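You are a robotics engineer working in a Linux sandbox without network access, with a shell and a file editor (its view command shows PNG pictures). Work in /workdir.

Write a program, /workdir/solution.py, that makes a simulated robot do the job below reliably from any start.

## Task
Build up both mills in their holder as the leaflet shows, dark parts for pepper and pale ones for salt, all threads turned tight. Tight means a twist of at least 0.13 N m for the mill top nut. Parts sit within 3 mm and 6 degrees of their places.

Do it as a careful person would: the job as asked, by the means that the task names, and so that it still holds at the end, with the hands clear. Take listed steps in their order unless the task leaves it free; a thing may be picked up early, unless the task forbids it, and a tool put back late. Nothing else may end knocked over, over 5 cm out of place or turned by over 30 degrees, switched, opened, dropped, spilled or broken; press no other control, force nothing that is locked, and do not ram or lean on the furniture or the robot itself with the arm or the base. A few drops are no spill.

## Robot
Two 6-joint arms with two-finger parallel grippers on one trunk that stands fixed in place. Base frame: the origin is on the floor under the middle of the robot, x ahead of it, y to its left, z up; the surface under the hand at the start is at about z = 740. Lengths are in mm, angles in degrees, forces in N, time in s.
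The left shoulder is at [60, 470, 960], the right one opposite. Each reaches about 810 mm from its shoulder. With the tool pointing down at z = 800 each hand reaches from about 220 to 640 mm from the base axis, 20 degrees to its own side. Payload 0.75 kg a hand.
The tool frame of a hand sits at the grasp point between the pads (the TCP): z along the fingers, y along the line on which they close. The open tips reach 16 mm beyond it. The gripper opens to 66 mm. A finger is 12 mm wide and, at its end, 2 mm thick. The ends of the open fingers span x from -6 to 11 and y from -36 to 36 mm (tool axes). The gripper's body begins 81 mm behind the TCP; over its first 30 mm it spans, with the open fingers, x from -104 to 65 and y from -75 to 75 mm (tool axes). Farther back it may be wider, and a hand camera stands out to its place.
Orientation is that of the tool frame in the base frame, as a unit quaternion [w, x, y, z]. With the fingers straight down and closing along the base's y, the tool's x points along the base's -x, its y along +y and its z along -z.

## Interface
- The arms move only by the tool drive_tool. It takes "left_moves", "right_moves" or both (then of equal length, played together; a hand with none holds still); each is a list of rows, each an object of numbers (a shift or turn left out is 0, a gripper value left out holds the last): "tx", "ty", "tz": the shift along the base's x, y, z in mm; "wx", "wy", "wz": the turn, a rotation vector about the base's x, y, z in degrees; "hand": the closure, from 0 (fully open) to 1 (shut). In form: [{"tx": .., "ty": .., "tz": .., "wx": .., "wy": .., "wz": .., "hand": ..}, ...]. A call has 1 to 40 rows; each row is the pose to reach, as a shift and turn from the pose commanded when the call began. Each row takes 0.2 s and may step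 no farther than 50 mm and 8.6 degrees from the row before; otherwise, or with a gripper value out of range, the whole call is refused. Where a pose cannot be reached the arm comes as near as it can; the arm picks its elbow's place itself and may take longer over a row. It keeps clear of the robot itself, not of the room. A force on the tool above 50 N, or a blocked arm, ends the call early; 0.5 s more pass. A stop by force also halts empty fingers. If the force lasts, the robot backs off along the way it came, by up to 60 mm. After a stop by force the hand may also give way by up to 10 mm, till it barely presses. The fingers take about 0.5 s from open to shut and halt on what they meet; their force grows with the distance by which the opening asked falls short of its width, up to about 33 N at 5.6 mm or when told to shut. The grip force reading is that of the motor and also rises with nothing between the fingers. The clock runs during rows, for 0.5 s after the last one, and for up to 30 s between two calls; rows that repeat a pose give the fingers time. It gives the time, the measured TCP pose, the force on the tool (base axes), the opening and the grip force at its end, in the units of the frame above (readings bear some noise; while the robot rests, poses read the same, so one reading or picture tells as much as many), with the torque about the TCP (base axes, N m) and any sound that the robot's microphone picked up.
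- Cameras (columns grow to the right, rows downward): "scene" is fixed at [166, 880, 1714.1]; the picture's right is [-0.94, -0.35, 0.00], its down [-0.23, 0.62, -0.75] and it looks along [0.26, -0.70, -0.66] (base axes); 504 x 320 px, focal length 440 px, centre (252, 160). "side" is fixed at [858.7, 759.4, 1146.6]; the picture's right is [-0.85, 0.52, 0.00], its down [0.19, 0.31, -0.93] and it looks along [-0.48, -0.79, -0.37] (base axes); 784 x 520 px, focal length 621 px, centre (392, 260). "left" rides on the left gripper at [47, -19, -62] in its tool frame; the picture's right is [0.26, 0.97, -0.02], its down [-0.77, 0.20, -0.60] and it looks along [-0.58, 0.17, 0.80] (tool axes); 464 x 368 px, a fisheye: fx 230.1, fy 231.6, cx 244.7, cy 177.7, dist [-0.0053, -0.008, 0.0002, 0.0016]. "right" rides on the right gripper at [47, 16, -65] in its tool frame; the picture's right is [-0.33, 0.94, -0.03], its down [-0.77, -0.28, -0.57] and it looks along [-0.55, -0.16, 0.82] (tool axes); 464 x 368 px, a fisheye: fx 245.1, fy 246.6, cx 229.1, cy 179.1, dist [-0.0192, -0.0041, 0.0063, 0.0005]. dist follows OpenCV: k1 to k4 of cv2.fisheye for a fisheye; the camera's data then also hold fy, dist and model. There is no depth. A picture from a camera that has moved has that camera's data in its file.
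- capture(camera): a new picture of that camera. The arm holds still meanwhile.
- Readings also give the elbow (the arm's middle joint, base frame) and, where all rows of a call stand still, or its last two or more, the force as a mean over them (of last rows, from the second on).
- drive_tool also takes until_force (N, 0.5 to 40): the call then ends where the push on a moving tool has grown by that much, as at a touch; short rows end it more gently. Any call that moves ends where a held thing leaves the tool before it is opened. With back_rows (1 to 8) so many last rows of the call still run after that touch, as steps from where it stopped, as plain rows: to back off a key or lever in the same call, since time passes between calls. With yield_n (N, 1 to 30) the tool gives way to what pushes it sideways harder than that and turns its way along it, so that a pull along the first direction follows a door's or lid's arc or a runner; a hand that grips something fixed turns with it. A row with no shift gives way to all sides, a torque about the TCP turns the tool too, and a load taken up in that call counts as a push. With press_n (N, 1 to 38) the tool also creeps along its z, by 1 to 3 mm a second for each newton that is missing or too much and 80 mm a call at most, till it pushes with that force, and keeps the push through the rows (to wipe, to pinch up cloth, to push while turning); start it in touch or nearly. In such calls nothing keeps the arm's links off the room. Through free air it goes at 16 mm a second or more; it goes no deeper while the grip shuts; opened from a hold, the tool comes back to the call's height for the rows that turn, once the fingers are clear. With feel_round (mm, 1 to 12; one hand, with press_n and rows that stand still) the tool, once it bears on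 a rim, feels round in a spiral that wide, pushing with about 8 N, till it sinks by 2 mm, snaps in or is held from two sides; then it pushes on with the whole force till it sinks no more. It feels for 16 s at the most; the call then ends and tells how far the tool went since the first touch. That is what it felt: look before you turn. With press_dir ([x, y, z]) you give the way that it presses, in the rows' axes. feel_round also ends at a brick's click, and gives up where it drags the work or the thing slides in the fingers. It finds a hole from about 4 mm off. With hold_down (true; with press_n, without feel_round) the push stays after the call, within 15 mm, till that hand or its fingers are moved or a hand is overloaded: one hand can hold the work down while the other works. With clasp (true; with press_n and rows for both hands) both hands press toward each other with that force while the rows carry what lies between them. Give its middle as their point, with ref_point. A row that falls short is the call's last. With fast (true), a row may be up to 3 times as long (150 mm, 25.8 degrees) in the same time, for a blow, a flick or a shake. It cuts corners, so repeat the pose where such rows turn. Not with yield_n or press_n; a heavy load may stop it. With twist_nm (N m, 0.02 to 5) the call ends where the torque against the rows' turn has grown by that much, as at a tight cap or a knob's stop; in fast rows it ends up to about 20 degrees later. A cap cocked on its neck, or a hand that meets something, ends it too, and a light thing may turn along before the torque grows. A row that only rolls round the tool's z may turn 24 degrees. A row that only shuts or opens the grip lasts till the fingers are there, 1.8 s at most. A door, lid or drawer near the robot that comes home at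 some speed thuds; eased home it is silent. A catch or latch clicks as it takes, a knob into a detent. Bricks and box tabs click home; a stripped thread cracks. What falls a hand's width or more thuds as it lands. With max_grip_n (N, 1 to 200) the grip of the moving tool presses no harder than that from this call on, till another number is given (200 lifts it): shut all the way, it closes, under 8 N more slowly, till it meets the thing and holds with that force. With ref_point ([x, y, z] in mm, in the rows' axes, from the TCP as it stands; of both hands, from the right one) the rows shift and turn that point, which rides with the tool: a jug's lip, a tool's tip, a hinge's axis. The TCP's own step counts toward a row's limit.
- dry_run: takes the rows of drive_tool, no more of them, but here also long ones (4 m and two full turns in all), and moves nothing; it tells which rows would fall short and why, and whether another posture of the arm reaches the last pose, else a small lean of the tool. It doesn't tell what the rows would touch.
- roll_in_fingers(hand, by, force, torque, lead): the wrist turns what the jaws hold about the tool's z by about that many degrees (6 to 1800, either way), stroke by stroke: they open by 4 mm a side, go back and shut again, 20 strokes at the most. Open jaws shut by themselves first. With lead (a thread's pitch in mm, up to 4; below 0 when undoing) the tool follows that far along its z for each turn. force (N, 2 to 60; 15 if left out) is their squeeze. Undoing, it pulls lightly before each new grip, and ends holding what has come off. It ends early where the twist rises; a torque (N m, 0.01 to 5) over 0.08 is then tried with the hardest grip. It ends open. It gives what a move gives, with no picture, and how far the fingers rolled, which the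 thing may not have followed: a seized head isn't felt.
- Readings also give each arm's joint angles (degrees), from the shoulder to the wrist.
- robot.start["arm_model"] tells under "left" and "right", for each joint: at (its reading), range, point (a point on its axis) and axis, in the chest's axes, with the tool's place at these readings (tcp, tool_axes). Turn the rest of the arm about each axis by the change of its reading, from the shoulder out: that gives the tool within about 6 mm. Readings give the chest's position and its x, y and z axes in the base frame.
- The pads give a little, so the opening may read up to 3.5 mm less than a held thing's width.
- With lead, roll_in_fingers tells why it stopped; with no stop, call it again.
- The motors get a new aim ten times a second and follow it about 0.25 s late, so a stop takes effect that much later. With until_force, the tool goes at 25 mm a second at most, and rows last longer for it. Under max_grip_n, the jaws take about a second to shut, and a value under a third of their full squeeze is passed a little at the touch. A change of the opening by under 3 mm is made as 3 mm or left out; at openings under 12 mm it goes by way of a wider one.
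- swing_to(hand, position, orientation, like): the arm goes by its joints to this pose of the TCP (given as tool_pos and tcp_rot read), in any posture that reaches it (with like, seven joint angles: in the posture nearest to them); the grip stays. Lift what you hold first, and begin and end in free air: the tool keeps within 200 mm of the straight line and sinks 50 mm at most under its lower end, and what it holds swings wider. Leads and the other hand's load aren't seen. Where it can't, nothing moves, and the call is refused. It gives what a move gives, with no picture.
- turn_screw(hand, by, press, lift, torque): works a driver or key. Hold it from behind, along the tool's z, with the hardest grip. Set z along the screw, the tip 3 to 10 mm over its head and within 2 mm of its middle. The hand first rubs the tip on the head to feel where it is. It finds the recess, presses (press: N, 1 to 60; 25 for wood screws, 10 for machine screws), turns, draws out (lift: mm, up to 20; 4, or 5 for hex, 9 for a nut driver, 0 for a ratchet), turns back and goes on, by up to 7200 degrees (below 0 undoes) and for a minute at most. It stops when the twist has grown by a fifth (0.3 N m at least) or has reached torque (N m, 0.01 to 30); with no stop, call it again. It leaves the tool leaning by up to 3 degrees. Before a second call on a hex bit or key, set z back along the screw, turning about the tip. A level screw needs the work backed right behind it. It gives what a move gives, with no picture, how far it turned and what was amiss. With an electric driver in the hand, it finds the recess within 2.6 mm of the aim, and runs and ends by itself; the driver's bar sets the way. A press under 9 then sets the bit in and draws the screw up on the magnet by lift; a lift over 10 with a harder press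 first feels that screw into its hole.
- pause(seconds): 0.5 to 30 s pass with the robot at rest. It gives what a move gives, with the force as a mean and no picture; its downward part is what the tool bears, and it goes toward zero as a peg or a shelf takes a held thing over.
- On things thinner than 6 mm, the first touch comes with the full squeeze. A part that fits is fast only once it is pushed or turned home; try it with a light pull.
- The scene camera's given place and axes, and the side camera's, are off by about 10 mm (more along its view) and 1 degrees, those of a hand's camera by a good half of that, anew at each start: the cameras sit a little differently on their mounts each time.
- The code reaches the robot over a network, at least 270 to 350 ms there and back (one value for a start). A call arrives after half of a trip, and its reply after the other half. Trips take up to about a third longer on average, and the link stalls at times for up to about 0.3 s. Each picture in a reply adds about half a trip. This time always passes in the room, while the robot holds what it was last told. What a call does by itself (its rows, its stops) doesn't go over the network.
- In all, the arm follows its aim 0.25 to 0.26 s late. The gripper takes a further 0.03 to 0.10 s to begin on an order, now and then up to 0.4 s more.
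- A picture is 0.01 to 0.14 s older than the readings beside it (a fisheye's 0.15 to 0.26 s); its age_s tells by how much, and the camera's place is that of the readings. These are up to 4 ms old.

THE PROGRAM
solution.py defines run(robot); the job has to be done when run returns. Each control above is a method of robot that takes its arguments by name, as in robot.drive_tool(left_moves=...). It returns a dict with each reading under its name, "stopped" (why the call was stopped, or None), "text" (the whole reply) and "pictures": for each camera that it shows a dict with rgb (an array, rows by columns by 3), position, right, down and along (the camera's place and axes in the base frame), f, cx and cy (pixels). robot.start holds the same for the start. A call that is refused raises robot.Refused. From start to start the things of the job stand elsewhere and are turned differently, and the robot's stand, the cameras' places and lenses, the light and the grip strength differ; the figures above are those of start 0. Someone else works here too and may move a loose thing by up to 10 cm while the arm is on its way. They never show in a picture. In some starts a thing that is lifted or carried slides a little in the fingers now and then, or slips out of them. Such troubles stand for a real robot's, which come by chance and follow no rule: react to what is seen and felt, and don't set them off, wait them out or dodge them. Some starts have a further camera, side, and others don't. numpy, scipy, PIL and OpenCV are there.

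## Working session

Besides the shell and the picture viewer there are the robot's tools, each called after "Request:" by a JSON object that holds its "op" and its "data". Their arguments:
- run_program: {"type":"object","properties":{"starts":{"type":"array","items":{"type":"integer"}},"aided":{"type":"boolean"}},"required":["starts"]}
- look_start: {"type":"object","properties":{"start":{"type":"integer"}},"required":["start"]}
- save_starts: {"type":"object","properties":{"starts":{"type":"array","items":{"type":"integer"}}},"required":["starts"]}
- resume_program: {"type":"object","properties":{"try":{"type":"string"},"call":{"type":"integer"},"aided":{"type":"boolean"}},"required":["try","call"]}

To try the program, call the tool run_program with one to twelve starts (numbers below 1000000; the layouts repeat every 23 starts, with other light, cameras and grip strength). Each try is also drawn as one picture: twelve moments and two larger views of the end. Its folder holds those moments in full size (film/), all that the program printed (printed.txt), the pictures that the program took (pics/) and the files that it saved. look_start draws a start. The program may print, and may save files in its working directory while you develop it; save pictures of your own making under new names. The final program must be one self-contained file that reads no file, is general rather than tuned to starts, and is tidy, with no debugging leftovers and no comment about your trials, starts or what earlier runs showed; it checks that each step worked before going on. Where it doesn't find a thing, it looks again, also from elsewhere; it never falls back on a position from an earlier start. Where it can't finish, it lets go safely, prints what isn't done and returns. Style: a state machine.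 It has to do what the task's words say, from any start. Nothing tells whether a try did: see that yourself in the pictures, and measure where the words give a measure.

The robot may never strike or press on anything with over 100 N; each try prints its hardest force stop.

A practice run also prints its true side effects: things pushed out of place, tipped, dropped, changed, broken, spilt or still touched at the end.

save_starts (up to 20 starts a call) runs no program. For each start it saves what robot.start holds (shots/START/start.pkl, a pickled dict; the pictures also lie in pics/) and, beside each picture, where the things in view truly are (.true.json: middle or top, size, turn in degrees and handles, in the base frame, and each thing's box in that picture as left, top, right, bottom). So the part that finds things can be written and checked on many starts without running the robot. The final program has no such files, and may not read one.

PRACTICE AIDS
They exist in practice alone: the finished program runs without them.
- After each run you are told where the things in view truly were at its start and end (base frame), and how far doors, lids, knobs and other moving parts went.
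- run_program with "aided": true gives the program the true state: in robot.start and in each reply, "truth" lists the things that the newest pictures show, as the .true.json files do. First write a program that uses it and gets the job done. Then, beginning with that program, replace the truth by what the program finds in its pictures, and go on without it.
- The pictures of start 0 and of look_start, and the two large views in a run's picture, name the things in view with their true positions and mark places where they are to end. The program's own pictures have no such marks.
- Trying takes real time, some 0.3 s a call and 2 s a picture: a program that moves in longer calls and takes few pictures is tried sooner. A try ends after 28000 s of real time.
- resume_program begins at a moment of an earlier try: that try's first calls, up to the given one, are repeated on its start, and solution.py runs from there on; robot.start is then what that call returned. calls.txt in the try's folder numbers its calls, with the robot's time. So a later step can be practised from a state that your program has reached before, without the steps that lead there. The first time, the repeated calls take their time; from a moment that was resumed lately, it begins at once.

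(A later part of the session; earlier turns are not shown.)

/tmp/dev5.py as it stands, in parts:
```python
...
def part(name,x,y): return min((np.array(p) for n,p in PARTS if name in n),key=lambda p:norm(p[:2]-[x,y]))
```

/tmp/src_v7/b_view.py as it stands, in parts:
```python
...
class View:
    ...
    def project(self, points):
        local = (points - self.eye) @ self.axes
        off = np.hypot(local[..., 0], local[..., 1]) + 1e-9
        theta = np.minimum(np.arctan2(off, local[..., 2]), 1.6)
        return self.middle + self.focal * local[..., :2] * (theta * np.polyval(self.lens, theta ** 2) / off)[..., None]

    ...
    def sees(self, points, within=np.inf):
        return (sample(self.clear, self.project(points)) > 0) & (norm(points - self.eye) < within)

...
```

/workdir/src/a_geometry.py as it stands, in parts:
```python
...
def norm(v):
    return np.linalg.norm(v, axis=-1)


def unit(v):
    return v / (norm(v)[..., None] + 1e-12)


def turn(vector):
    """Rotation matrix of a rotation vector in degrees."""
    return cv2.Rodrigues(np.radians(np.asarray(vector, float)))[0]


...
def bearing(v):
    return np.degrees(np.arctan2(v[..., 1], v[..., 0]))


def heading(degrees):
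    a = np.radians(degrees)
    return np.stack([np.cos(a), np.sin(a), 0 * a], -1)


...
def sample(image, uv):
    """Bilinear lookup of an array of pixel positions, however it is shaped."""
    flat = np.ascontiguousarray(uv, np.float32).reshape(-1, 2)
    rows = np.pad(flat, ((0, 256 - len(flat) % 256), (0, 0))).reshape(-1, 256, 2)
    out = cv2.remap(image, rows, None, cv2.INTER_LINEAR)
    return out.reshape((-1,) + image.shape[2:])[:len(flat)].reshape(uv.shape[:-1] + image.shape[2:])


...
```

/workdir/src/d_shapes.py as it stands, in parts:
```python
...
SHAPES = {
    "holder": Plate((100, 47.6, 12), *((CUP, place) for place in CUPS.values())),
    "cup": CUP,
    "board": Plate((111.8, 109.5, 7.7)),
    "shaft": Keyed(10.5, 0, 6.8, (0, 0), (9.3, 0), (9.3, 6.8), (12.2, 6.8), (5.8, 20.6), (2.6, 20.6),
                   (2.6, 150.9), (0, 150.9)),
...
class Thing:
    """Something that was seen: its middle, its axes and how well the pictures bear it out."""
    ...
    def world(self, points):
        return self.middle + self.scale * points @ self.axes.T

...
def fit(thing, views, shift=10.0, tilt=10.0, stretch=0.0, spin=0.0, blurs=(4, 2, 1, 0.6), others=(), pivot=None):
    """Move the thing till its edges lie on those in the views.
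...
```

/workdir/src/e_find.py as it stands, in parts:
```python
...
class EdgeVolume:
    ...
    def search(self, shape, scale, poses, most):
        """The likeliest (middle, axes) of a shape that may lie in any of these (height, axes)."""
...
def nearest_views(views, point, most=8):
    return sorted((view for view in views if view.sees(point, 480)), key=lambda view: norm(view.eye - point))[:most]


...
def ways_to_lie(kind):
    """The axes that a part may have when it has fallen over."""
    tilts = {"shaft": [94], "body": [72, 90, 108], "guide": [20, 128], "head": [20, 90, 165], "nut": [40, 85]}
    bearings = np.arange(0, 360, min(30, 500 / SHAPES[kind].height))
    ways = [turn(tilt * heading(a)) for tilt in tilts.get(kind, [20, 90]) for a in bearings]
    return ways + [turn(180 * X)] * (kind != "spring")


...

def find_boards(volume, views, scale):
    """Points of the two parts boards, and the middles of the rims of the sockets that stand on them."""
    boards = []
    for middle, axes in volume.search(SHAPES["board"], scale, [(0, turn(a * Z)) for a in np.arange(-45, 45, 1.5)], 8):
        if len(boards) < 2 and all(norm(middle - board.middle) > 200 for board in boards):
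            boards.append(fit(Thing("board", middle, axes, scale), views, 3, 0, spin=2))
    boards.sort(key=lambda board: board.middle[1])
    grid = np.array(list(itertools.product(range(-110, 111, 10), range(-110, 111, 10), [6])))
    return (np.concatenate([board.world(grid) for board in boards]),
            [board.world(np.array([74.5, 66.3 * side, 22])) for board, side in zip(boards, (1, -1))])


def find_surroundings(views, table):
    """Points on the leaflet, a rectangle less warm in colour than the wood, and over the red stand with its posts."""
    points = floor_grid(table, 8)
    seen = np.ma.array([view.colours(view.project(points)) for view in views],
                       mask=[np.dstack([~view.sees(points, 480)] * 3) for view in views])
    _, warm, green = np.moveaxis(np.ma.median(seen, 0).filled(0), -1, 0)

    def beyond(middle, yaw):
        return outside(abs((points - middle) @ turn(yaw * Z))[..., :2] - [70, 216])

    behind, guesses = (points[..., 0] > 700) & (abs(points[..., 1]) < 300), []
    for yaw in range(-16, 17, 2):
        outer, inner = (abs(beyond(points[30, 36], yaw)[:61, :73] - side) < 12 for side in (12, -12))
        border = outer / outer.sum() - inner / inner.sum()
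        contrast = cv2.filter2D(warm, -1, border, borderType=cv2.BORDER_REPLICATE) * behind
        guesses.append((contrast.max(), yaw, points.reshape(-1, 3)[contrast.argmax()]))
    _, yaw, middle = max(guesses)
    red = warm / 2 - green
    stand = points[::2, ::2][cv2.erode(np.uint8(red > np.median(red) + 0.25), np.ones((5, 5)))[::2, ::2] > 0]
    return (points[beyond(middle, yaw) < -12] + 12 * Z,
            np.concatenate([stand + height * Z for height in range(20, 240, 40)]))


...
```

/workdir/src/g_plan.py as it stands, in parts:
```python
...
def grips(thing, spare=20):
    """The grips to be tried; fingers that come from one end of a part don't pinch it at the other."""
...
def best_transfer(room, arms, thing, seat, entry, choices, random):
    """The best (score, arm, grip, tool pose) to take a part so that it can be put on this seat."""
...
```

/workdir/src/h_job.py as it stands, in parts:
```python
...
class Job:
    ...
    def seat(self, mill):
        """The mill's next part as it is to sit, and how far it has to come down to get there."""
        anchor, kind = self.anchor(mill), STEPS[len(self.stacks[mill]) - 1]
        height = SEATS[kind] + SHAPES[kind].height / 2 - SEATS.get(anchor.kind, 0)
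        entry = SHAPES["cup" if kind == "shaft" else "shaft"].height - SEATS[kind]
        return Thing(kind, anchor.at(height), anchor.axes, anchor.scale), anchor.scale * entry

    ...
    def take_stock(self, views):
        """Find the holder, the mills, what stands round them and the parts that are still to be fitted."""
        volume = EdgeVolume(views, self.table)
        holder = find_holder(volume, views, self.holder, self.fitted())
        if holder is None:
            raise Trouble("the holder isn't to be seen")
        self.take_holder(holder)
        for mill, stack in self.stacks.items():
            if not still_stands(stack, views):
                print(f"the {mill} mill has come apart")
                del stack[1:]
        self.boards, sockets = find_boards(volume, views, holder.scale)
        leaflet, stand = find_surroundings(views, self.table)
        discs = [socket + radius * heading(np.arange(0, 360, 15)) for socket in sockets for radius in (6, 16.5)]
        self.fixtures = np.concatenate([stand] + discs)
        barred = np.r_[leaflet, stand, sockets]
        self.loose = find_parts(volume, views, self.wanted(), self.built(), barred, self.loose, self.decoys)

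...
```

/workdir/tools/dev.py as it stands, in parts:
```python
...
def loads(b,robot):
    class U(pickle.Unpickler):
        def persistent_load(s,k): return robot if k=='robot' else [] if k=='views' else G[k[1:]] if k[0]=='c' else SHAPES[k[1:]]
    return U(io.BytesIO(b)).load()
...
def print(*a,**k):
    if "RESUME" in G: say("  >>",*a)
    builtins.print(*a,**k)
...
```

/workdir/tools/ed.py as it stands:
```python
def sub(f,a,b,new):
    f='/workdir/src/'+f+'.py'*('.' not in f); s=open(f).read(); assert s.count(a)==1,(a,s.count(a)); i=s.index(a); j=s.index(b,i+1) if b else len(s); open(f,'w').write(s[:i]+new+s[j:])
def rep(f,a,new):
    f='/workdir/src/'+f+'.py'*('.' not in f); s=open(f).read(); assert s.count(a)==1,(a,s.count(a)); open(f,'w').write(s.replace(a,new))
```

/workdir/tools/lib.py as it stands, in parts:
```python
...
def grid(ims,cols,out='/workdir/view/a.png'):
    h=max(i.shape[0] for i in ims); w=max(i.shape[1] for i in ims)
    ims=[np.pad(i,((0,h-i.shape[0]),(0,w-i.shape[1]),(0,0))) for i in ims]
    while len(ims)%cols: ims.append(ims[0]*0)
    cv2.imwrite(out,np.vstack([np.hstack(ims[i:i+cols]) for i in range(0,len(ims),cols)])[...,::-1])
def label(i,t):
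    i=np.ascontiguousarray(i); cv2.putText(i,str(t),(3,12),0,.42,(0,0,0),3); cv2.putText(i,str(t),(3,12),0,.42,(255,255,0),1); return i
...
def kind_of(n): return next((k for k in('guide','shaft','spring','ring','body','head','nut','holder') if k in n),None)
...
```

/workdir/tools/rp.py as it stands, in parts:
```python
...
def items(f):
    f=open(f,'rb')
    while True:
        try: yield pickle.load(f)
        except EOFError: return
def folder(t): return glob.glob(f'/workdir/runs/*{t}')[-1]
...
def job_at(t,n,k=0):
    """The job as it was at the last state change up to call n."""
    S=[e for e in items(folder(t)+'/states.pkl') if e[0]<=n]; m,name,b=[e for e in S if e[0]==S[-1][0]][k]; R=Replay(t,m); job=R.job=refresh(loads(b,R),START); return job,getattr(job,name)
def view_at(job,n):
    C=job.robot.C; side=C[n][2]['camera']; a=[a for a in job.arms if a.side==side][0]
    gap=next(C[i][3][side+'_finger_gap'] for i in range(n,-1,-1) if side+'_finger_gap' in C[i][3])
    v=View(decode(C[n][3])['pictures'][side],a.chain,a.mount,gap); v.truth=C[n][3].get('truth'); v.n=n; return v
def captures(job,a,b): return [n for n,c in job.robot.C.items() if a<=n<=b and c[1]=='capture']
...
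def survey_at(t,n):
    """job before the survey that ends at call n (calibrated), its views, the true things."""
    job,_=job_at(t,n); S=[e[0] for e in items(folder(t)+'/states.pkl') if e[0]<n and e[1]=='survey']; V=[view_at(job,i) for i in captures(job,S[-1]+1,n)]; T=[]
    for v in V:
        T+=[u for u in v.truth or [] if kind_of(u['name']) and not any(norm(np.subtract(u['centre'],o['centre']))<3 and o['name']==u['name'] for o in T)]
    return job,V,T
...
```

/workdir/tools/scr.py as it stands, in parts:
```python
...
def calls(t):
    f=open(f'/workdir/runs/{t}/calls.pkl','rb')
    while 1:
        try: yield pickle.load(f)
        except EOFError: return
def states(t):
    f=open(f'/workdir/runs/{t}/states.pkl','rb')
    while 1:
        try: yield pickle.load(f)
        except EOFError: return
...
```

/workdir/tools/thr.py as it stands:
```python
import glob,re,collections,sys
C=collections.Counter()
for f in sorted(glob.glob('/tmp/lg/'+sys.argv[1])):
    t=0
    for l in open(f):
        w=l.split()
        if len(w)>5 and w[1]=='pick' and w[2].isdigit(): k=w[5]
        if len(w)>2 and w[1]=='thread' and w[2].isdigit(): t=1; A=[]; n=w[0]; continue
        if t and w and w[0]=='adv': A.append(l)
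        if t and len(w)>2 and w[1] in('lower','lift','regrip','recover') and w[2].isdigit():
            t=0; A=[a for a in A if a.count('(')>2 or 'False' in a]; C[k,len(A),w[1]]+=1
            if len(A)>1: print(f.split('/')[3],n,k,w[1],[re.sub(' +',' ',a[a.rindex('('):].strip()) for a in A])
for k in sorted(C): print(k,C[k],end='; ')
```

```bash
cd /workdir; tools/lg 041_start31 0 3000 'adv|feel|bear|twists' | grep -E '>>|pick [0-9]|loose|put_aside|tow|fetch|put_back|!' | cut -c1-200
```

```text
 loose bodyp(586,244):1.67 ringp(453,369):1.50 headp(428,127):1.27 shaftp(637,117):1.13 bodys(687,-292)L91:1.12 rings(383,-393)L24:1.06 guide(382,-322)L22:1.06 guide(494,144):1.01 heads(492,-307):0.96
66 tow 0
93 pick 0 right salt shaft salt [592.7 -252.9 828.] pitch 42 h 42 
130 pick 1 left pepper shaft pepper [636.8 117. 829.3] pitch 36 h 58 
169 pick 2 left pepper ring pepper [452.8 368.9 751.] pitch 30 h 9 
215 pick 3 right salt ring salt [382.7 -393. 757.3] pitch 36 h 9 
262 pick 4 right pepper spring None [545.6 -453.4 756.4] pitch 30 h 17 
269 pick 4 left pepper body pepper [585.9 243.9 801.7] pitch 10 h 86 aside
284 put_aside 4 gap 47.5
293 pick 4 left salt spring None [632.7 207. 765.3] pitch 30 h 17 
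340 pick 5 right pepper spring None [540.6 -457.4 751.5] pitch 96 h 17 aside
 >> pick: the spring isn't in the fingers
 loose bodyp(396,240):1.75 bodys(687,-293)L90:1.28 headp(428,127):1.24 guide(494,144):1.17 guide(381,-322)L23:1.08 heads(492,-307):1.01 nut(539,346):1.59 nut(541,-457):0.85 holder 0.26
 >> choose: a spring isn't to be seen
 loose bodyp(396,241):1.76 headp(428,127):1.29 bodys(687,-293)L90:1.18 guide(494,144):1.07 guide(381,-322)L22:1.06 heads(492,-307):1.00 nut(539,345):1.49 spring(513,-247):1.02 nut(542,-458):0.93 holde
487 pick 5 right pepper spring None [513.3 -247.3 763.7] pitch 30 h 17 
491 pick 5 right pepper spring None [509.2 -248.3 761.6] pitch 30 h 17 
625 put_aside 5 gap 10.5
634 pick 5 right pepper spring None [336.4 -160.7 756.9] pitch 30 h 17 
639 pick 5 right pepper spring None [336.1 -152.9 754.1] pitch 30 h 17 
 >> aim: no clear way for the hand
655 put_aside 5 gap 11.1
664 pick 5 right pepper spring None [350.3 -158.1 756.9] pitch 36 h 17 
718 pick 6 left pepper body pepper [395.7 240.6 795.1] pitch 20 h 86 
824 pick 7 right salt body salt [687.2 -292.6 766.9] pitch 120 h 52 aside
839 put_aside 7 gap 44.3
 loose bodys(324,-262)L91:1.54 headp(428,127):1.33 guide(494,144):1.14 guide(381,-322)L23:1.11 heads(492,-307):1.02 nut(539,345):1.59 nut(542,-457):0.90 holder 0.25
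917 pick 7 right salt body salt [324.1 -262. 768.5] pitch -42 h 86 
 >> aim: the shaft isn't where it was
938 put_aside 7 gap 48.3
948 pick 7 right salt body salt [326. -263.9 794.3] pitch 20 h 86 
1003 pick 8 left salt guide None [494.2 144.2 760.] pitch 30 h 11 
 >> pick: the guide isn't in the fingers
 loose headp(428,127):1.35 heads(492,-307):1.03 guide(382,-322)L22:1.01 nut(539,346):1.61 guide(493,143):1.13 nut(541,-457):0.89 holder 0.29
1085 pick 8 right pepper guide None [381.5 -321.7 758.] pitch 20 h 11 
1127 pick 9 left salt guide None [492.9 143.1 759.8] pitch 20 h 11 
1170 pick 10 left pepper head pepper [427.5 127.1 766.3] pitch 10 h 15 
1249 pick 11 right salt head salt [492.1 -306.6 768.6] pitch 10 h 15 
1292 pick 12 right pepper nut None [541.5 -457.2 749.5] pitch 0 h 10 
 >> pick: the nut isn't where it was
 loose nut(539,346):1.60 nut(501,-519):0.82 holder 0.25
1363 pick 12 left salt nut None [539.1 345.5 750.7] pitch 0 h 10 
 >> salt nut: tight, the wrist read 0.30 N m
1592 pick 13 right pepper nut None [500.8 -518.6 748.] pitch 0 h 10 
1598 pick 13 right pepper nut None [500.6 -517.6 753.1] pitch -126 h 10 aside
1612 put_aside 13 gap 22.9
 loose nut(472,-485)L43:0.40 holder 0.28
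1690 pick 13 right pepper nut None [471.7 -485. 754.] pitch -36 h 10 aside
1695 pick 13 right pepper nut None [473.1 -485.9 753.8] pitch 42 h 10 aside
1709 put_aside 13 gap 22.9
1719 pick 13 right pepper nut None [459.4 -474.6 752.4] pitch 0 h 10 
 >> pepper nut: tight, the wrist read 0.30 N m
1943 put_back 14
1976 put_back 14
 >> pepper mill: built up and tight
 >> salt mill: built up and tight
```

```bash
cd /workdir; tools/lg 041_start31 487 660 'bear|twists' | cut -c1-210 | awk '/adv/{n=split($0,a,"("); print $1,$2,$3,"("a[n]; next} {print}' | head -90; cd tools; python3 thr.py '041*' | tail -30 | cut -c1-200
```

```text
487 choose 5
 loose bodyp(396,241):1.76 headp(428,127):1.29 bodys(687,-293)L90:1.18 guide(494,144):1.07 guide(381,-322)L22:1.06 heads(492,-307):1.00 nut(539,345):1.49 spring(513,-247):1.02 nut(542,-458):0.93 holder 0.26
487 pick 5 right pepper spring None [513.3 -247.3 763.7] pitch 30 h 17 
491 pick spring [510.3 -246.9 765.3] mv [-3. 0.4 9.6] tilt 1.3 m 0.22 tf [2.7 4.9 0.7] tilt 0
 likeness 0.69 tilt 1
 likeness 0.97 tilt 24
491 choose 5
491 pick 5 right pepper spring None [509.2 -248.3 761.6] pitch 30 h 17 
496 pick spring [509.3 -247.4 765.] mv [1.7 3.7 10.7] tilt 17.4 m 0.14 tf [3.7 5.4 1.] tilt 0
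 likeness 0.85 tilt 17
adv 501 True (-0.4 1.1 0.6)
502 lift 5
504 held spring [3.6 0.4 12.3] mv [-0.2 0.4 -0.2] tilt 23.6 m 0.00 tf [2.9 6.2 1.9] tilt 6
504 aim 5 gap 10.7
509 held spring [4.9 0.2 14.] mv [1.2 0.2 1.5] tilt 0.2 m 0.03 tf [-1. 6. 3.6] tilt 23
509 mill cup [318.8 -58.7 766.5] mv [-1.2 -1. 0.2] tilt 0.0 m 0.24 
509 rod shaft [318.7 -59. 836.] mv [-0.9 -0.4 0.] tilt 0.5 m 0.31 tf [0.3 3. -0.] tilt 0 dyaw -1
509 thread 5
adv 520 True (-0.3 -0.3 -7.8)
520 lower 5
adv 528 True (0.5 0.5 13.8)
 feel 543 (1.3 1.8 7.8) (0.8 1.0 7.6) (2.2 1.2 7.7) (-1.7 0.6 7.8) (2.1 1.1 7.6) (-2.3 0.4 7.6) (3.3 1.2 7.7) (-3.2 0.2 7.4) (1.7 1.2 7.7) (-3.0 -0.2 7.6) (0.9 0.9 7.6) (-3.2 0.1 7.5) (1.7 1.1 7.9) (-2.5 0.0 7.
543 lift 5
545 held spring [3.8 0.3 12.7] mv [0. 0.3 0.2] tilt 1.0 m 0.06 tf [-0.5 5.8 2.5] tilt 24
545 aim 5 gap 10.7
549 held spring [3.3 1.3 12.4] mv [-0.4 1.3 -0.1] tilt 0.4 m 0.03 tf [0. 6.1 1.4] tilt 23
549 mill cup [318.7 -58.5 766.5] mv [-0.1 0.2 -0.] tilt 0.0 m 0.24 
549 rod shaft [318.3 -57.8 835.9] mv [-1.2 0.6 -0.1] tilt 0.4 m 0.32 tf [0.7 1.8 0.1] tilt 0 dyaw 1
549 thread 5
adv 560 True (-0.4 -0.1 -6.9)
560 lower 5
adv 568 True (0.6 2.1 16.1)
 feel 583 (2.3 2.4 10.0) (2.2 1.2 9.6) (1.7 1.3 9.6) (-0.4 1.3 9.5) (1.4 1.8 9.7) (-3.8 0.9 9.6) (1.6 1.5 9.6) (-3.5 0.6 9.5) (0.2 1.4 9.7) (-3.1 0.5 9.7) (1.5 1.5 9.7) (-3.1 0.6 10.0) (1.0 1.3 9.7) (-2.5 0.4 9
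583 lift 5
585 held spring [3.9 -0.5 12.4] mv [0.1 -0.5 -0.] tilt 0.8 m 0.07 tf [-1.2 5.4 2.6] tilt 24
585 aim 5 gap 10.7
589 held spring [3.1 1.5 12.2] mv [-0.6 1.5 -0.3] tilt 1.3 m 0.09 tf [0.3 4.6 0.2] tilt 23
589 mill cup [318.8 -58.7 766.5] mv [0.1 -0.2 -0.] tilt 0.0 m 0.25 
589 rod shaft [318.2 -58.6 835.9] mv [-1.5 0. -0.1] tilt 0.6 m 0.33 tf [0.8 2.6 0.1] tilt 0 dyaw 1
589 thread 5
adv 600 True (0.0 0.3 -8.1)
600 lower 5
adv 608 True (2.0 1.5 16.0)
 feel 623 (2.7 2.6 10.2) (1.2 1.5 10.0) (2.6 1.8 10.0) (-2.8 1.3 9.9) (1.1 1.6 10.0) (-3.2 1.2 10.0) (0.5 1.4 9.9) (-3.5 0.9 9.9) (1.6 1.8 10.1) (-3.9 0.4 9.9) (1.4 1.6 10.1) (-3.4 0.5 9.9) (0.3 1.0 10.1) (-2.5
623 lift 5
625 held spring [3.6 0. 12.2] mv [-0.2 0. -0.3] tilt 1.3 m 0.08 tf [-1.6 5.2 1.8] tilt 23
625 put_aside 5 gap 10.5
627 held spring [4.2 -0.1 13.] mv [0.4 -0.1 0.5] tilt 0.4 m -0.02 tf [0.7 6.2 2.2] tilt 23
adv 632 True (1.0 1.4 -0.3)
634 choose 5
634 pick 5 right pepper spring None [336.4 -160.7 756.9] pitch 30 h 17 
639 pick spring [334.6 -161.1 756.8] mv [-1.9 -0.4 7.9] tilt 0.1 m 0.13 tf [2.4 15.1 1.2] tilt 0
 likeness -0.00 tilt 0
 likeness 0.73 tilt 22
639 choose 5
639 pick 5 right pepper spring None [336.1 -152.9 754.1] pitch 30 h 17 
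645 pick spring [334. -148.1 756.5] mv [0.8 5.6 9.8] tilt 16.6 m 0.25 tf [3. 2.1 1.5] tilt 0
 likeness 1.14 tilt 17
adv 650 True (-0.7 -0.1 0.1)
651 lift 5
653 held spring [4. 0. 11.8] mv [-0. 0. -0.1] tilt 21.7 m -0.04 tf [3.3 4.7 1.2] tilt 0
653 aim 5 gap 11.1
 >> aim: no clear way for the hand
653 recover 5
653 lift 5
655 held spring [4.2 0. 12.] mv [0.2 0. 0.2] tilt 21.5 m -0.01 tf [3.1 3.7 2.6] tilt 0
655 put_aside 5 gap 11.1
657 held spring [3.8 -0. 11.5] mv [-0.3 -0. -0.3] tilt 0.7 m 0.02 tf [3.5 2.3 2.7] tilt 22
adv 662 True (0.7 0.8 -0.0)
```

```bash
cd /workdir; tools/py <<'E'
import collections
D=collections.defaultdict(set)
for t in sorted(glob.glob('/workdir/runs/0[34]*_start*')):
    t=t.split('/')[-1]; lay=int(t.split('start')[1])%23
    try:
        for n,name,kw,r in items(folder(t)+'/calls.pkl'):
            if n>66: break
            for u in r.get('truth') or []:
                k=kind_of(u['name'])
                if k and u.get('tilt',0)>3: D[k].add((lay,u['tilt']))
    except Exception as e: pass
for k,v in D.items(): print(k,sorted(v))
# springs at pick: planned tilt against true tilt
for t in sorted(glob.glob('/workdir/runs/0[34]*_start*')):
    t=t.split('/')[-1]
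    if t<'035': continue
    S=list(items(folder(t)+'/states.pkl')); C=None
    for a,b in zip(S,S[1:]):
        if a[1]=='pick' and b[0]>a[0]+3:
            j=loads(a[2],None)
            if j.part.kind=='spring':
                C=C or {c[0]:c[3].get('truth') for c in items(folder(t)+'/calls.pkl') if c[1]=='capture'}
                T=[u for n in range(a[0]+1,b[0]+1) if n in C for u in C[n] or [] if 'spring' in u['name']]
                u=min(T,key=lambda u:norm(u['centre']-j.part.middle)) if T else None
                if j.part.tilt>8 or u and u.get('tilt',0)>3: print(t,a[0],'plan %.0f'%j.part.tilt,'true',u and u.get('tilt'),u and '%.0f'%norm(u['centre']-j.part.middle),b[1])
E
cat tools/thr.py | head -30
```

```text
guide [(0, 15), (2, 21), (6, 15), (8, 24), (16, 17)]
ring [(2, 18), (8, 22), (17, 22), (19, 14), (20, 15)]
head [(3, 14), (4, 14), (8, 11), (20, 10)]
body [(4, 90), (7, 90), (8, 90), (10, 90), (13, 71), (15, 90)]
nut [(8, 83), (8, 180), (18, 14)]
041_start31 340 plan 94 true 0 218 recover
041_start31 491 plan 24 true 0 9 lift
041_start31 639 plan 22 true 0 8 lift
import glob,re,collections,sys
C=collections.Counter()
for f in sorted(glob.glob('/tmp/lg/'+sys.argv[1])):
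    t=0
    for l in open(f):
        w=l.split()
        if len(w)>5 and w[1]=='pick' and w[2].isdigit(): k=w[5]
        if len(w)>2 and w[1]=='thread' and w[2].isdigit(): t=1; A=[]; n=w[0]; continue
        if t and w and w[0]=='adv': A.append(l)
        if t and len(w)>2 and w[1] in('lower','lift','regrip','recover') and w[2].isdigit():
            t=0; A=[a for a in A if a.count('(')>2 or 'False' in a]; C[k,len(A),w[1]]+=1
            if len(A)>1: print(f.split('/')[3],n,k,w[1],[re.sub(' +',' ',a[a.rindex('('):].strip()) for a in A])
for k in sorted(C): print(k,C[k],end='; ')
```

```bash
cd /workdir/tools; python3 - <<'E'
from ed import *
rep('e_find.py','''    tilts = {"shaft": [94], "body": [72, 90, 108], "guide": [20, 128], "head": [20, 90, 165], "nut": [40, 85]}
''','''    tilts = {"shaft": [94], "ring": [20, 90], "spring": [90], "body": [72, 90, 108],
             "guide": [20, 128], "head": [20, 90, 165], "nut": [40, 85]}
''')
rep('e_find.py','tilts.get(kind, [20, 90])','tilts[kind]')
E
for r in ../runs/041_*; do ./lg $(basename $r) 0 1 >/dev/null; done; python3 thr.py '041*' | cut -c1-900; echo; ./lg 041_start31 718 824 'bear|twists' | cut -c1-210 | awk '/adv|feel/{n=split($0,a,"("); print $1,$2,$3,n,"("a[n]; next} {print}' | head -50; ./lg 041_start31 917 940 'bear|twists|adv'; ./lg 041_start31 1003 1020 'bear|twists'; ./lg 041_start3 0 2000 'bear|twists' | grep -B6 -A3 '>> pick'
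```

```text
718 choose 6
718 pick 6 left pepper body pepper [395.7 240.6 795.1] pitch 20 h 86 
724 pick body [395.9 240.6 795.7] mv [0.1 -0. 0.6] tilt 0.8 m 0.52 tf [-3.9 1.4 0.3] tilt 0
 likeness 2.15 tilt 1
 likeness 0.30 tilt 177
adv 729 True 6 (0.9 -0.9 0.1)
730 lift 6
732 held body [4.1 0.4 11.6] mv [0.3 0.4 0.1] tilt 0.5 m 0.50 tf [-4. 1. 0.1] tilt 0
732 aim 6 gap 47.2
737 held body [4.1 0.4 11.6] mv [0.3 0.4 0.1] tilt 0.3 m 0.46 tf [-2.7 -0.2 -2.2] tilt 0
737 mill cup [322. -57.6 763.3] mv [3.6 0.8 -3.7] tilt 0.0 m 0.30 
737 rod shaft [322.1 -57.1 832.9] mv [-0.7 0.5 0.1] tilt 0.3 m 0.37 tf [-3.1 1.1 3.1] tilt 0 dyaw 1
737 thread 6
adv 748 True 11 (0.1 0.9 -9.1)
748 lower 6
adv 756 True 9 (-1.1 -0.0 23.7)
757 held body [4.1 0.4 11.6] mv [0.3 0.4 0.1] tilt 1.4 m 0.39 tf [-1.7 1.4 -2.7] tilt 2
757 mill cup [321.4 -58.6 763.5] mv [-0.6 -0.9 0.1] tilt 0.0 m 0.33 
adv 760 True 4 (-0.4 0.7 15.5)
feel 781 (0.2 14 (1.5 -2.9 5.
781 lift 6
783 held body [3.7 0.4 10.6] mv [-0. 0.4 -0.9] tilt 1.1 m 0.44 tf [-2.3 -0. -2.] tilt 1
783 aim 6 gap 46.4
787 held body [3.7 0.4 10.6] mv [-0. 0.4 -0.9] tilt 0.1 m 0.43 tf [-2.8 -0.2 -1.8] tilt 0
787 mill cup [320.5 -57.9 767.4] mv [-0.9 0.7 4.] tilt 0.0 m 0.25 
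787 rod shaft [321.3 -58. 836.9] mv [-0. -0.2 0.] tilt 0.5 m 0.28 tf [-2.3 1. -0.9] tilt 0 dyaw 1
787 thread 6
adv 798 True 11 (-0.4 0.1 -7.9)
798 lower 6
adv 806 True 9 (-0.7 -0.0 23.9)
807 held body [3.7 0.5 10.7] mv [-0.1 0.5 -0.8] tilt 0.7 m 0.36 tf [-1.3 1.5 -2.9] tilt 1
807 mill cup [320.7 -58. 767.4] mv [0.2 -0.2 -0.] tilt 0.0 m 0.49 
adv 810 True 4 (0.4 -0.8 17.4)
feel 818 (0.1 9 (0.9 -2.1 1.1)
820 check 6
824 mill body [321.8 -58.1 819.2] mv [1.2 -0.1 1.1] tilt 0.0 m 0.34 tf [-1.8 1.1 -2.2] tilt 0
824 check body [321.7 -58.3 819.] mv [-0.1 -0.2 -0.2] tilt 0.5 m 0.39 tf [-1.7 1.3 -2.] tilt 0
824 choose 7
824 rearrange 7
824 pick 7 right salt body salt [687.2 -292.6 766.9] pitch 120 h 52 aside
831 pick body [686.1 -291. 769.4] mv [-1.1 1.6 2.5] tilt 91.1 m 0.29 tf [1.9 4. -0.4] tilt 90
 likeness 1.11 tilt 91
 likeness 0.66 tilt 90
adv 836 True 6 (-0.3 0.4 0.2)
917 choose 7
 loose bodys(324,-262)L91:1.54 headp(428,127):1.33 guide(494,144):1.14 guide(381,-322)L23:1.11 heads(492,-307):1.02 nut(539,345):1.59 nut(542,-457):0.90 holder 0.25
917 pick 7 right salt body salt [324.1 -262. 768.5] pitch -42 h 86 
922 pick body [322. -263.5 769.6] mv [-2.1 -1.5 1.1] tilt 91.0 m 0.30 tf [2. 3.5 -0.6] tilt 90
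 likeness 1.11 tilt 91
 likeness 0.75 tilt 89
928 lift 7
930 held body [2.7 1. 12.9] mv [0.1 1. 1.3] tilt 90.2 m 0.36 tf [2.3 3.3 0.7] tilt 90
930 aim 7 gap 48.3
936 held body [2.9 1.1 12.5] mv [0.2 1.1 0.9] tilt 0.2 m 0.39 tf [-1.2 3.8 -0.1] tilt 0
936 mill cup [309.5 48.3 766.] mv [0. 0. 0.] tilt 0.0 m 0.00 
936 rod shaft [309.8 49.1 835.4] mv [0. -0. 0.] tilt 0.3 m 0.00 tf [-1.8 0.9 0.6] tilt 0 dyaw 1
 >> aim: the shaft isn't where it was
936 recover 7
936 lift 7
938 held body [2.8 1.1 12.6] mv [0.2 1.1 1.] tilt 0.4 m 0.37 tf [-0.7 4.3 0.4] tilt 0
938 put_aside 7 gap 48.3
941 held body [2.6 0.8 12.8] mv [-0.1 0.8 1.1] tilt 0.2 m 0.40 tf [2. 2.3 1.] tilt 0
1003 choose 8
1003 pick 8 left salt guide None [494.2 144.2 760.] pitch 30 h 11 
1011 pick guide [494.1 142.8 761.3] mv [-0.1 -1.4 1.3] tilt 1.2 m 0.43 tf [-3.1 3.2 -0.3] tilt 0
 likeness 1.44 tilt 1
 likeness 0.85 tilt 178
 adv 1016 True (7.4 12.9 21.1) (3.7 6.0 13.2) (1.4 3.1 6.0) (1.0 1.8 2.7) (-0.6 0.1 -0.8)
 >> pick: the guide isn't in the fingers
1017 recover 8
1019 start 8
217 choose 3
217 pick 3 right pepper ring pepper [480. -281.1 744.3] pitch 30 h 9 
224 pick ring [479.8 -281.8 745.4] mv [-0.3 -0.6 1.] tilt 0.8 m 0.54 tf [2.2 5.8 0.6] tilt 0
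 likeness 1.64 tilt 1
 likeness 0.55 tilt 178
 adv 229 True (2.2 -13.2 23.4) (-0.5 -6.3 12.2) (-0.2 -4.0 6.0) (0.3 -2.4 2.5) (-0.1 0.5 0.2)
 >> pick: the ring isn't in the fingers
230 recover 3
232 start 3
236 survey 3
```

```bash
cd /workdir; grep -n 'tilts' src/e_find.py; tools/py <<'E'
for t in sorted(glob.glob('/workdir/runs/0[34]*_start*')):
    t=t.split('/')[-1]
    if t<'035': continue
    S=list(items(folder(t)+'/states.pkl')); C=None
    for a,b in zip(S,S[1:]):
        if a[1]=='pick' and b[1]=='recover':
            j=loads(a[2],None)
            C=C or {c[0]:(c[1],c[2],{k:v for k,v in c[3].items() if k!='pictures'}) for c in items(folder(t)+'/calls.pkl')}
            s=j.arm.side; n=b[0]
            if C[n][0]=='drive_tool' and C[n][1][s+'_moves'][-1].get('hand')==1:
                print(t,n,j.part.kind,'h',j.grip.height,'width %.1f'%j.grip.width,'gaps',[C[i][2].get(s+'_finger_gap') for i in (n-1,n,n+1)],'force',C[n][2][s+'_finger_force'],'dt %.1f'%(C[n][2]['time_s']-C[n-1][2]['time_s']))
E
```

```text
189:    tilts = {"shaft": [94], "ring": [20, 90], "spring": [90], "body": [72, 90, 108],
192:    ways = [turn(tilt * heading(a)) for tilt in tilts[kind] for a in bearings]
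038_start13 178 ring h 9 width 34.2 gaps [54.1, 0.0, 43.5] force 23.9 dt 1.7
038_start16 1014 nut h 10 width 23.2 gaps [43.6, 26.2, 35.2] force 33.2 dt 6.0
038_start16 1159 nut h 10 width 23.2 gaps [42.9, 0.0, 31.9] force 25.8 dt 1.8
038_start18 290 ring h 9 width 34.2 gaps [53.8, 0.0, 43.7] force 26.3 dt 1.7
038_start8 668 guide h 11 width 16.6 gaps [37.1, 0.0, 25.9] force 25.6 dt 1.4
039_start16 862 nut h 10 width 23.2 gaps [43.1, 26.2, 35.2] force 32.7 dt 6.1
039_start16 941 nut h 10 width 23.2 gaps [42.9, 28.6, 37.4] force 33.2 dt 6.0
039_start16 1022 nut h 10 width 23.2 gaps [42.9, 28.2, 37.2] force 33.4 dt 6.1
039_start16 1101 nut h 10 width 23.2 gaps [42.9, 28.6, 37.6] force 33.1 dt 6.1
039_start18 534 guide h 11 width 17.1 gaps [37.1, 0.0, 26.1] force 25.6 dt 1.4
039_start19 359 ring h 9 width 32.7 gaps [53.0, 0.0, 42.2] force 26.2 dt 1.6
039_start38 229 ring h 9 width 33.5 gaps [53.7, 0.0, 42.8] force 25.5 dt 1.9
040_start10 235 ring h 9 width 32.5 gaps [52.2, 0.0, 41.9] force 24.8 dt 1.6
040_start8 1235 shaft h 58 width 5.1 gaps [24.8, 0.0, 14.0] force 25.8 dt 1.5
041_start3 230 ring h 9 width 34.0 gaps [54.2, 39.4, 48.4] force 32.9 dt 6.0
041_start31 353 spring h 17 width 11.2 gaps [31.5, 21.8, 30.9] force 30.1 dt 1.5
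041_start31 1017 guide h 11 width 16.7 gaps [37.0, 35.3, 44.1] force 29.9 dt 1.5
```

```bash
cd /workdir; tools/lg 041_start3 290 345 'bear|twists' | cut -c1-200 | head -30; tools/py <<'E'
job,_=job_at('041_start3',217,-1)
ims=[]
N=captures(job,218,230)+captures(job,298,420)
for n in N:
    v=view_at(job,n)
    T=[(u['centre'],u.get('tilt')) for u in v.truth if 'pepper grinder ring' in u['name']]
    if T and norm(v.tool-T[0][0])<110 and len(ims)<6: print(n,T); ims.append(label(v.rgb,n))
grid(ims,3)
E
```

```text
298 choose 3
 loose bodyp(413,143):1.61 bodys(612,-381):1.37 guide(427,-374):1.30 headp(386,265):1.25 guide(539,311):1.16 heads(501,-398):1.07 ringp(477,-282):1.27 nut(378,-459):1.55 nut(481,163):1.30 spring(432,3
298 pick 3 right pepper ring pepper [477. -281.9 744.7] pitch 30 h 9 
303 pick ring [477.7 -283. 745.7] mv [0.7 -1.1 1.] tilt 0.9 m 0.51 tf [1.3 7. 0.3] tilt 0
 likeness 1.55 tilt 1
 likeness 0.52 tilt 178
 adv 308 True (10.1 -6.5 20.3) (6.9 -4.5 11.8) (3.3 -3.0 6.5) (0.8 -1.4 2.7) (-0.1 -0.9 0.7)
309 lift 3
311 held ring [3.1 0.6 12.3] mv [0.1 0.6 0.] tilt 1.2 m 0.69 tf [1.9 7.1 0.5] tilt 1
311 aim 3 gap 33.2
316 held ring [4.7 0.8 14.9] mv [1.7 0.8 2.6] tilt 1.5 m 0.61 tf [-0.3 4.8 0.5] tilt 0
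316 mill cup [269.4 -64. 751.8] mv [-0.3 -1.1 -0.1] tilt 0.0 m 0.29 
316 rod shaft [269.8 -64.4 821.6] mv [-0.7 -0.3 -0.5] tilt 0.4 m 0.37 tf [0.2 4.4 0.4] tilt 0 dyaw 2
316 thread 3
 adv 327 True (1.0 0.7 10.0) (-0.1 0.9 9.4) (-0.7 -0.1 6.5) (-0.7 -0.1 4.0) (-0.6 0.2 2.4) (-0.4 0.2 0.3) (-0.9 -0.0 -1.8) (-0.4 0.3 -4.7) (-0.7 0.3 -5.8) (-0.8 -0.1 -8.2)
327 lower 3
 adv 334 True (0.8 -0.4 125.7) (0.6 -0.5 109.8) (0.7 0.2 95.1) (0.1 -0.6 80.5) (-0.3 -0.6 65.2) (0.6 0.6 49.5) (0.3 0.6 35.1)
335 held ring [4.7 0.8 14.8] mv [1.7 0.8 2.5] tilt 0.7 m 0.51 tf [-0.8 5.5 0.5] tilt 1
335 mill cup [269.5 -64. 751.4] mv [0.1 -0. -0.4] tilt 0.0 m 0.48 
 adv 338 True (-1.0 -0.5 31.4) (-1.4 -0.8 29.7) (-1.8 -1.8 26.9)
 feel 338
340 check 3
344 mill cup [269.6 -63.6 751.1] mv [0.1 0.4 -0.3] tilt 0.0 m 0.46 
344 check ring [270.5 -63.6 758.6] mv [0.9 -0. -0.1] tilt 0.4 m 0.41 tf [0.5 3.6 0.4] tilt 0
344 choose 4
344 pick 4 left pepper spring None [431.6 318.5 742.1] pitch 36 h 17 
351 pick spring [434.5 319.8 744.3] mv [3. 1.3 10.2] tilt 1.3 m 0.23 tf [-6.5 2.2 -0.3] tilt 0
 likeness 1.05 tilt 1
 adv 356 True (2.1 15.8 20.9) (-0.4 8.1 11.6) (-0.3 4.8 6.0) (-0.9 1.9 2.5) (1.2 -0.8 0.3)
222 [([482.0, -276.0, 746.0], 0)]
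224 [([482.0, -276.0, 746.0], 0)]
301 [([479.0, -276.0, 746.0], 0)]
303 [([479.0, -276.0, 746.0], 0)]
311 [([480.0, -277.0, 781.0], 1)]
314 [([289.0, -31.0, 915.0], 1)]
```

View /workdir/view/a.png

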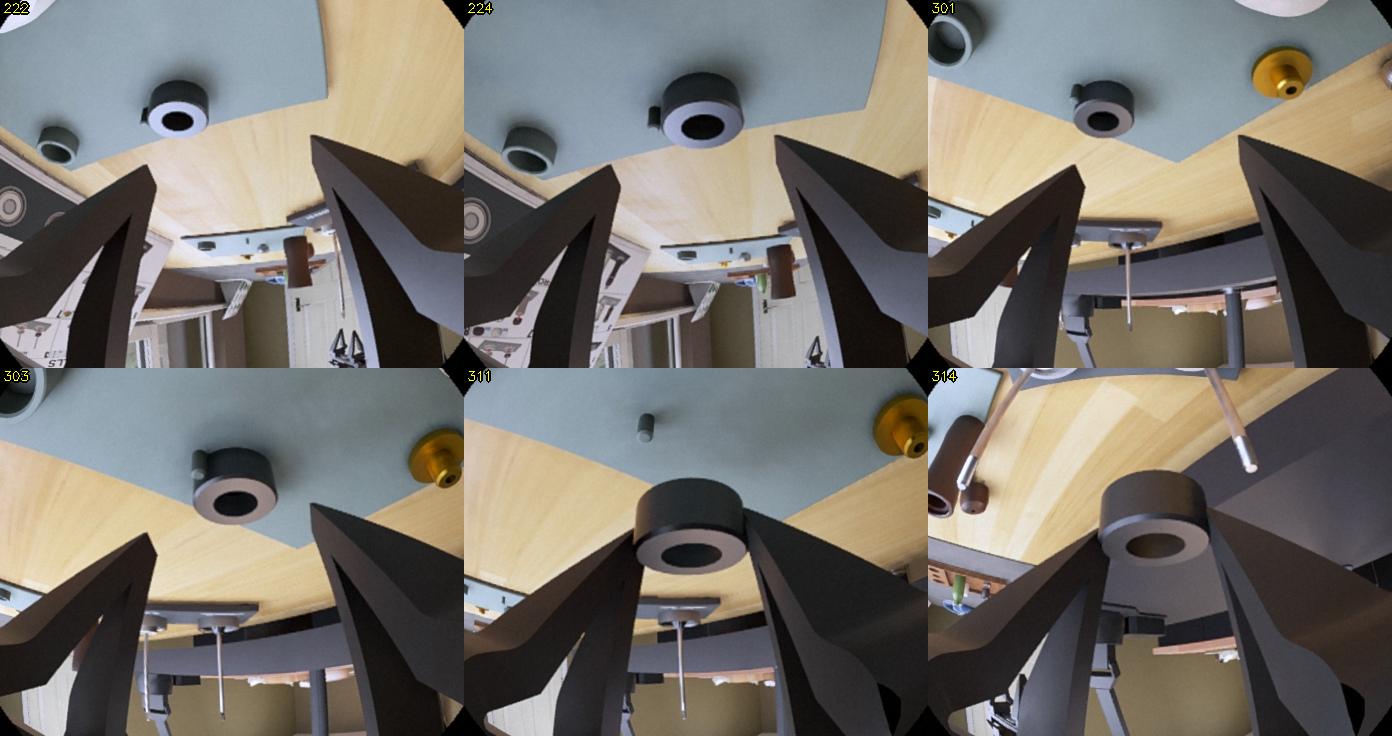

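```bash
cd /workdir; tools/py <<'E'
np.set_printoptions(precision=0,suppress=True)
seen=set(); ims=[]
for t in sorted(glob.glob('/workdir/runs/0[34]*_start*'))[::-1]:
    t=t.split('/')[-1]; lay=int(t.split('start')[1])%23
    if t<'038' or lay in seen: continue
    S=[e for e in items(folder(t)+'/states.pkl') if e[1]=='choose']
    if not S or S[0][0]>80: continue
    seen.add(lay); job,V,T=survey_at(t,S[0][0]); B=job.boards.reshape(2,23,23,3); o=[]
    for b in B:
        c=b[11,11]; ax=unit(b[12,11]-c); A=turn(bearing(ax)*Z); s=job.holder.scale
        o+=[((p.middle-c)@A/s) for p in job.loose if p.kind=='spring' and norm(p.middle-c)<150]
        if len(ims)<24:
            g=np.stack(np.meshgrid(np.arange(125,-125,-1.),np.arange(125,-125,-1.),[4.],indexing='ij'),-1)[:,:,0]
            P=c+s*g@A.T; near=nearest_views(V,c,10)
            W=np.array([v.sees(P) for v in near])[...,None]; I=np.array([sample(v.rgb,v.project(P)) for v in near])
            ims.append(label(np.uint8((I*W).sum(0)/np.maximum(W.sum(0),1)),lay))
    print(lay,*o)
grid(ims,6)
E
```

```text
21 [-53.  77.  19.]
14 [ 3. 34. 18.] [-14. -11.  17.]
12 [  -4. -106.   18.]
9 [83. -4. 18.] [-93. -23.  20.]
8 [65. 21. 18.]
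3 [ 46. -93.  18.]
22
2 [-87. -11.  18.] [-104.   49.   17.]
18 [-17. 132.  12.]
16 [ -80. -124.   12.]
10 [ 34. -20.  19.] [ 60. -38.  18.]
1 [25. 78. 17.] [-35.  29.  16.]
15 [-32. -85.  19.]
4 [20. 99. 17.] [-60. -16.  17.]
20 [ 1. 86. 20.]
19 [-132.   -5.   11.] [-8. 16. 17.]Traceback (most recent call last):
  File "<stdin>", line 9, in <module>
ValueError: cannot reshape array of size 4671 into shape (2,23,23,3)
```

View /workdir/view/a.png

```text
The path /workdir/view/a.png does not exist. Please provide a valid path.
```

```bash
cd /workdir; tools/py <<'E'
np.set_printoptions(precision=0,suppress=True)
seen=set(); ims=[]
for t in sorted(glob.glob('/workdir/runs/04*_start*'))[::-1]:
    t=t.split('/')[-1]; lay=int(t.split('start')[1])%23
    if lay in seen or len(ims)>=18: continue
    S=[e for e in items(folder(t)+'/states.pkl') if e[1]=='choose']
    seen.add(lay); job,V,T=survey_at(t,S[0][0]); B=job.boards.reshape(2,23,23,3)
    for b in B:
        c=b[11,11]; ax=unit(b[12,11]-c); A=turn(bearing(ax)*Z); s=job.holder.scale
        g=np.stack(np.meshgrid(np.arange(125,-125,-1.),np.arange(125,-125,-1.),[8.],indexing='ij'),-1)[:,:,0]
        P=c+s*g@A.T; near=nearest_views(V,c,10)
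        W=np.array([v.sees(P) for v in near])[...,None]; I=np.array([sample(v.rgb,v.project(P)) for v in near])
        ims.append(label(np.uint8((I*W).sum(0)/np.maximum(W.sum(0),1)),lay))
grid(ims,6)
E
```

```text
(no output)
```

View /workdir/view/a.png

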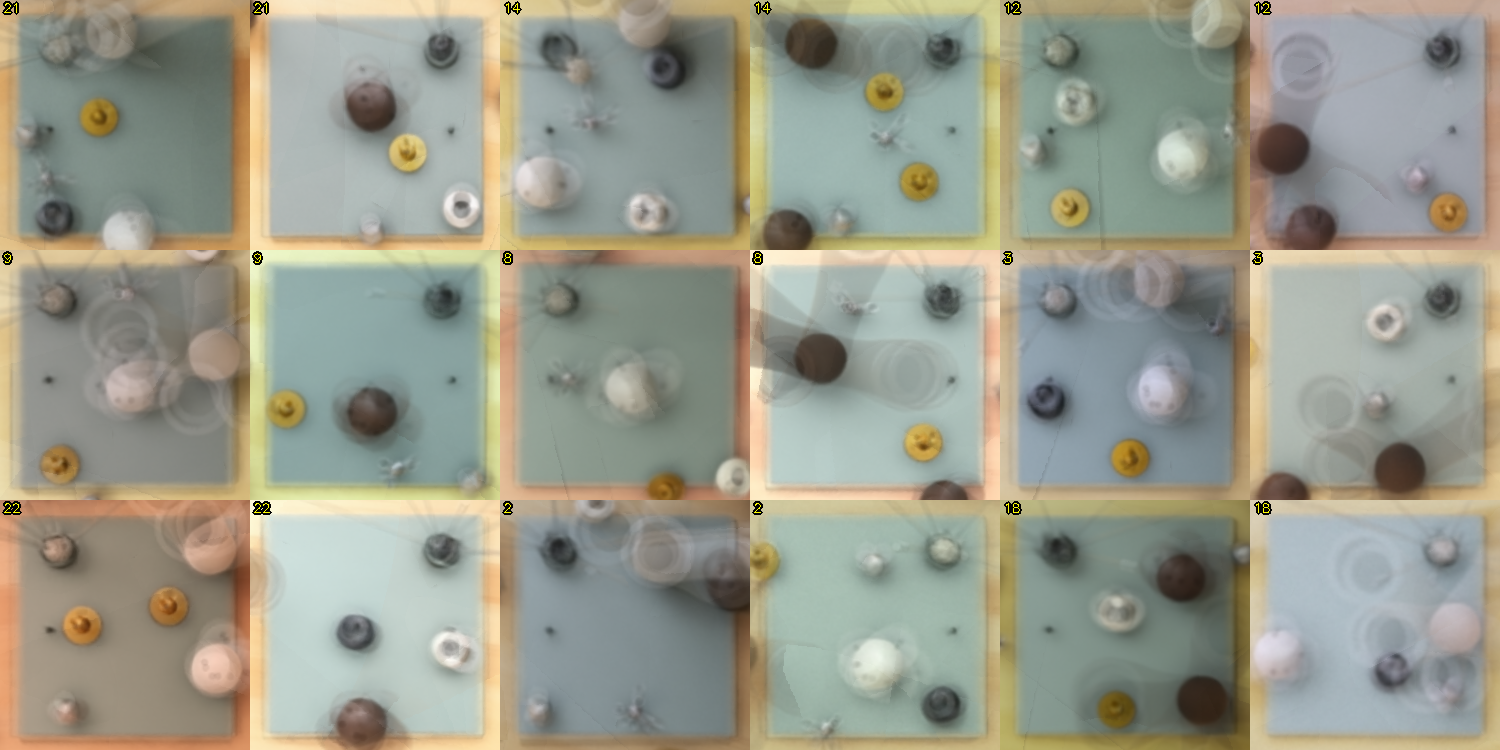

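```bash
cd /workdir/tools; python3 - <<'E'
from ed import *
sub('e_find.py','def find_boards(','def find_surroundings(','''def find_boards(volume, views, scale):
    """Points of the two parts boards, the middles of their sockets' rims, and points of those sockets and the pegs."""
    boards, poses = [], [(0, turn(a * Z)) for a in np.arange(-45, 45, 1.5)]
    for middle, axes in volume.search(SHAPES["board"], scale, poses, 8):
        if len(boards) < 2 and all(norm(middle - board.middle) > 200 for board in boards):
            boards.append(fit(Thing("board", middle, axes, scale), views, 3, 0, spin=2))
    grid = np.array(list(itertools.product(range(-110, 111, 10), range(-110, 111, 10), [6])))
    sockets, fittings = [], []
    for board, side in zip(sorted(boards, key=lambda board: board.middle[1]), (1, -1)):
        sockets.append(board.world(np.array([74.5, 66.3 * side, 22])))
        fittings += [sockets[-1] + radius * heading(np.arange(0, 360, 15)) for radius in (6, 16.5)]
        fittings.append(board.world(np.array([(-5, 76 * side, z) for z in (10, 14, 18)])))
    return np.concatenate([board.world(grid) for board in boards]), sockets, np.concatenate(fittings)


''')
rep('h_job.py','''        self.boards, sockets = find_boards(volume, views, holder.scale)
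        leaflet, stand = find_surroundings(views, self.table)
        discs = [socket + radius * heading(np.arange(0, 360, 15)) for socket in sockets for radius in (6, 16.5)]
        self.fixtures = np.concatenate([stand] + discs)
        barred = np.r_[leaflet, stand, sockets]
''','''        self.boards, sockets, fittings = find_boards(volume, views, holder.scale)
        leaflet, stand = find_surroundings(views, self.table)
        self.fixtures, barred = np.r_[stand, fittings], np.r_[leaflet, stand, sockets]
''')
E
cat > t_peg.py <<'E'
from rp import *
np.set_printoptions(precision=0,suppress=True)
for t in sorted(glob.glob('/workdir/runs/0[34]*_start*')):
    t=t.split('/')[-1]
    if t<'039': continue
    for e in items(folder(t)+'/states.pkl'):
        if e[1]!='pick': continue
        job=loads(e[2],None)
        if job.spot: continue
        pegs=[]
        for b,side in zip(job.boards.reshape(2,23,23,3),(1,-1)):
            c=b[11,11]; A=turn(bearing(b[12,11]-c)*Z); pegs+=[c+job.holder.scale*A@[-5,76*side,z-6] for z in (10,14,18)]
        part=job.part; d=norm((pegs-part.middle)[:,:2]).min()-part.shape.radius
        if d>25: continue
        o=[]
        for k in (0,1):
            if k: job.fixtures=np.r_[job.fixtures,pegs]
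            room=job.room([part],part.middle[0]); ch=[g for g in grips(part) if abs(g.pitch)<={'nut':0,'shaft':66}.get(part.kind,48)]
            b=best_transfer(room,job.arms,part,*job.seat(job.mill),ch,np.random.default_rng(0)); o.append('%.2f'%b[0]+(' p%d'%b[2].pitch if len(b)>1 else ''))
        print(t,e[0],part.kind,'d %.0f'%d,*o)
E
OMP_NUM_THREADS=1 python3 t_peg.py; OMP_NUM_THREADS=1 python3 t_choose.py 041_start3@298 041_start31@66 040_start8@1224
```

```text
039_start16 414 body d 6 1.88 p20 1.88 p20
039_start18 419 body d -19 1.88 p20 1.88 p20
039_start19 1048 nut d 13 1.32 p0 1.32 p0
039_start20 263 spring d 6 1.95 p30 1.95 p30
039_start27 236 ring d 22 1.81 p36 1.81 p36
039_start38 393 spring d 23 1.94 p36 1.94 p36
039_start38 826 nut d 24 2.00 p0 2.00 p0
039_start8 263 spring d 14 1.95 p30 1.95 p30
040_start1 301 spring d 25 1.95 p30 1.95 p30
040_start1 463 guide d 17 1.78 p0 1.78 p0
040_start16 412 body d 6 1.88 p20 1.88 p20
040_start18 489 body d -19 1.88 p20 1.88 p20
040_start21 805 nut d 10 2.00 p0 2.00 p0
040_start22 237 ring d 2 1.76 p30 1.76 p30
040_start22 491 guide d 15 1.77 p20 1.77 p20
040_start8 266 spring d 14 1.95 p30 1.95 p30
041_start3 217 ring d 5 1.74 p30 1.74 p30
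041_start3 298 ring d 3 1.74 p30 1.74 p30
041_start31 487 spring d 15 1.95 p30 1.95 p30
041_start31 491 spring d 17 1.95 p30 1.95 p30
041_start35 168 ring d 22 1.74 p30 1.74 p30
041_start35 757 nut d 14 2.00 p0 2.00 p0
041_start44 714 nut d 9 2.00 p0 2.00 p0
041_start3 298 ['choose'] pick right ring [ 477.  -281.9  744.7] pitch 30 az -30 y [0.5 0.9 0. ] clear 17.6
041_start31 66 ['choose'] tow
040_start8 1224 ['choose'] pick right shaft [ 665.1 -222.   822.7] pitch 30 az 15 y [-0.3  1.  -0. ] clear 54.9
```

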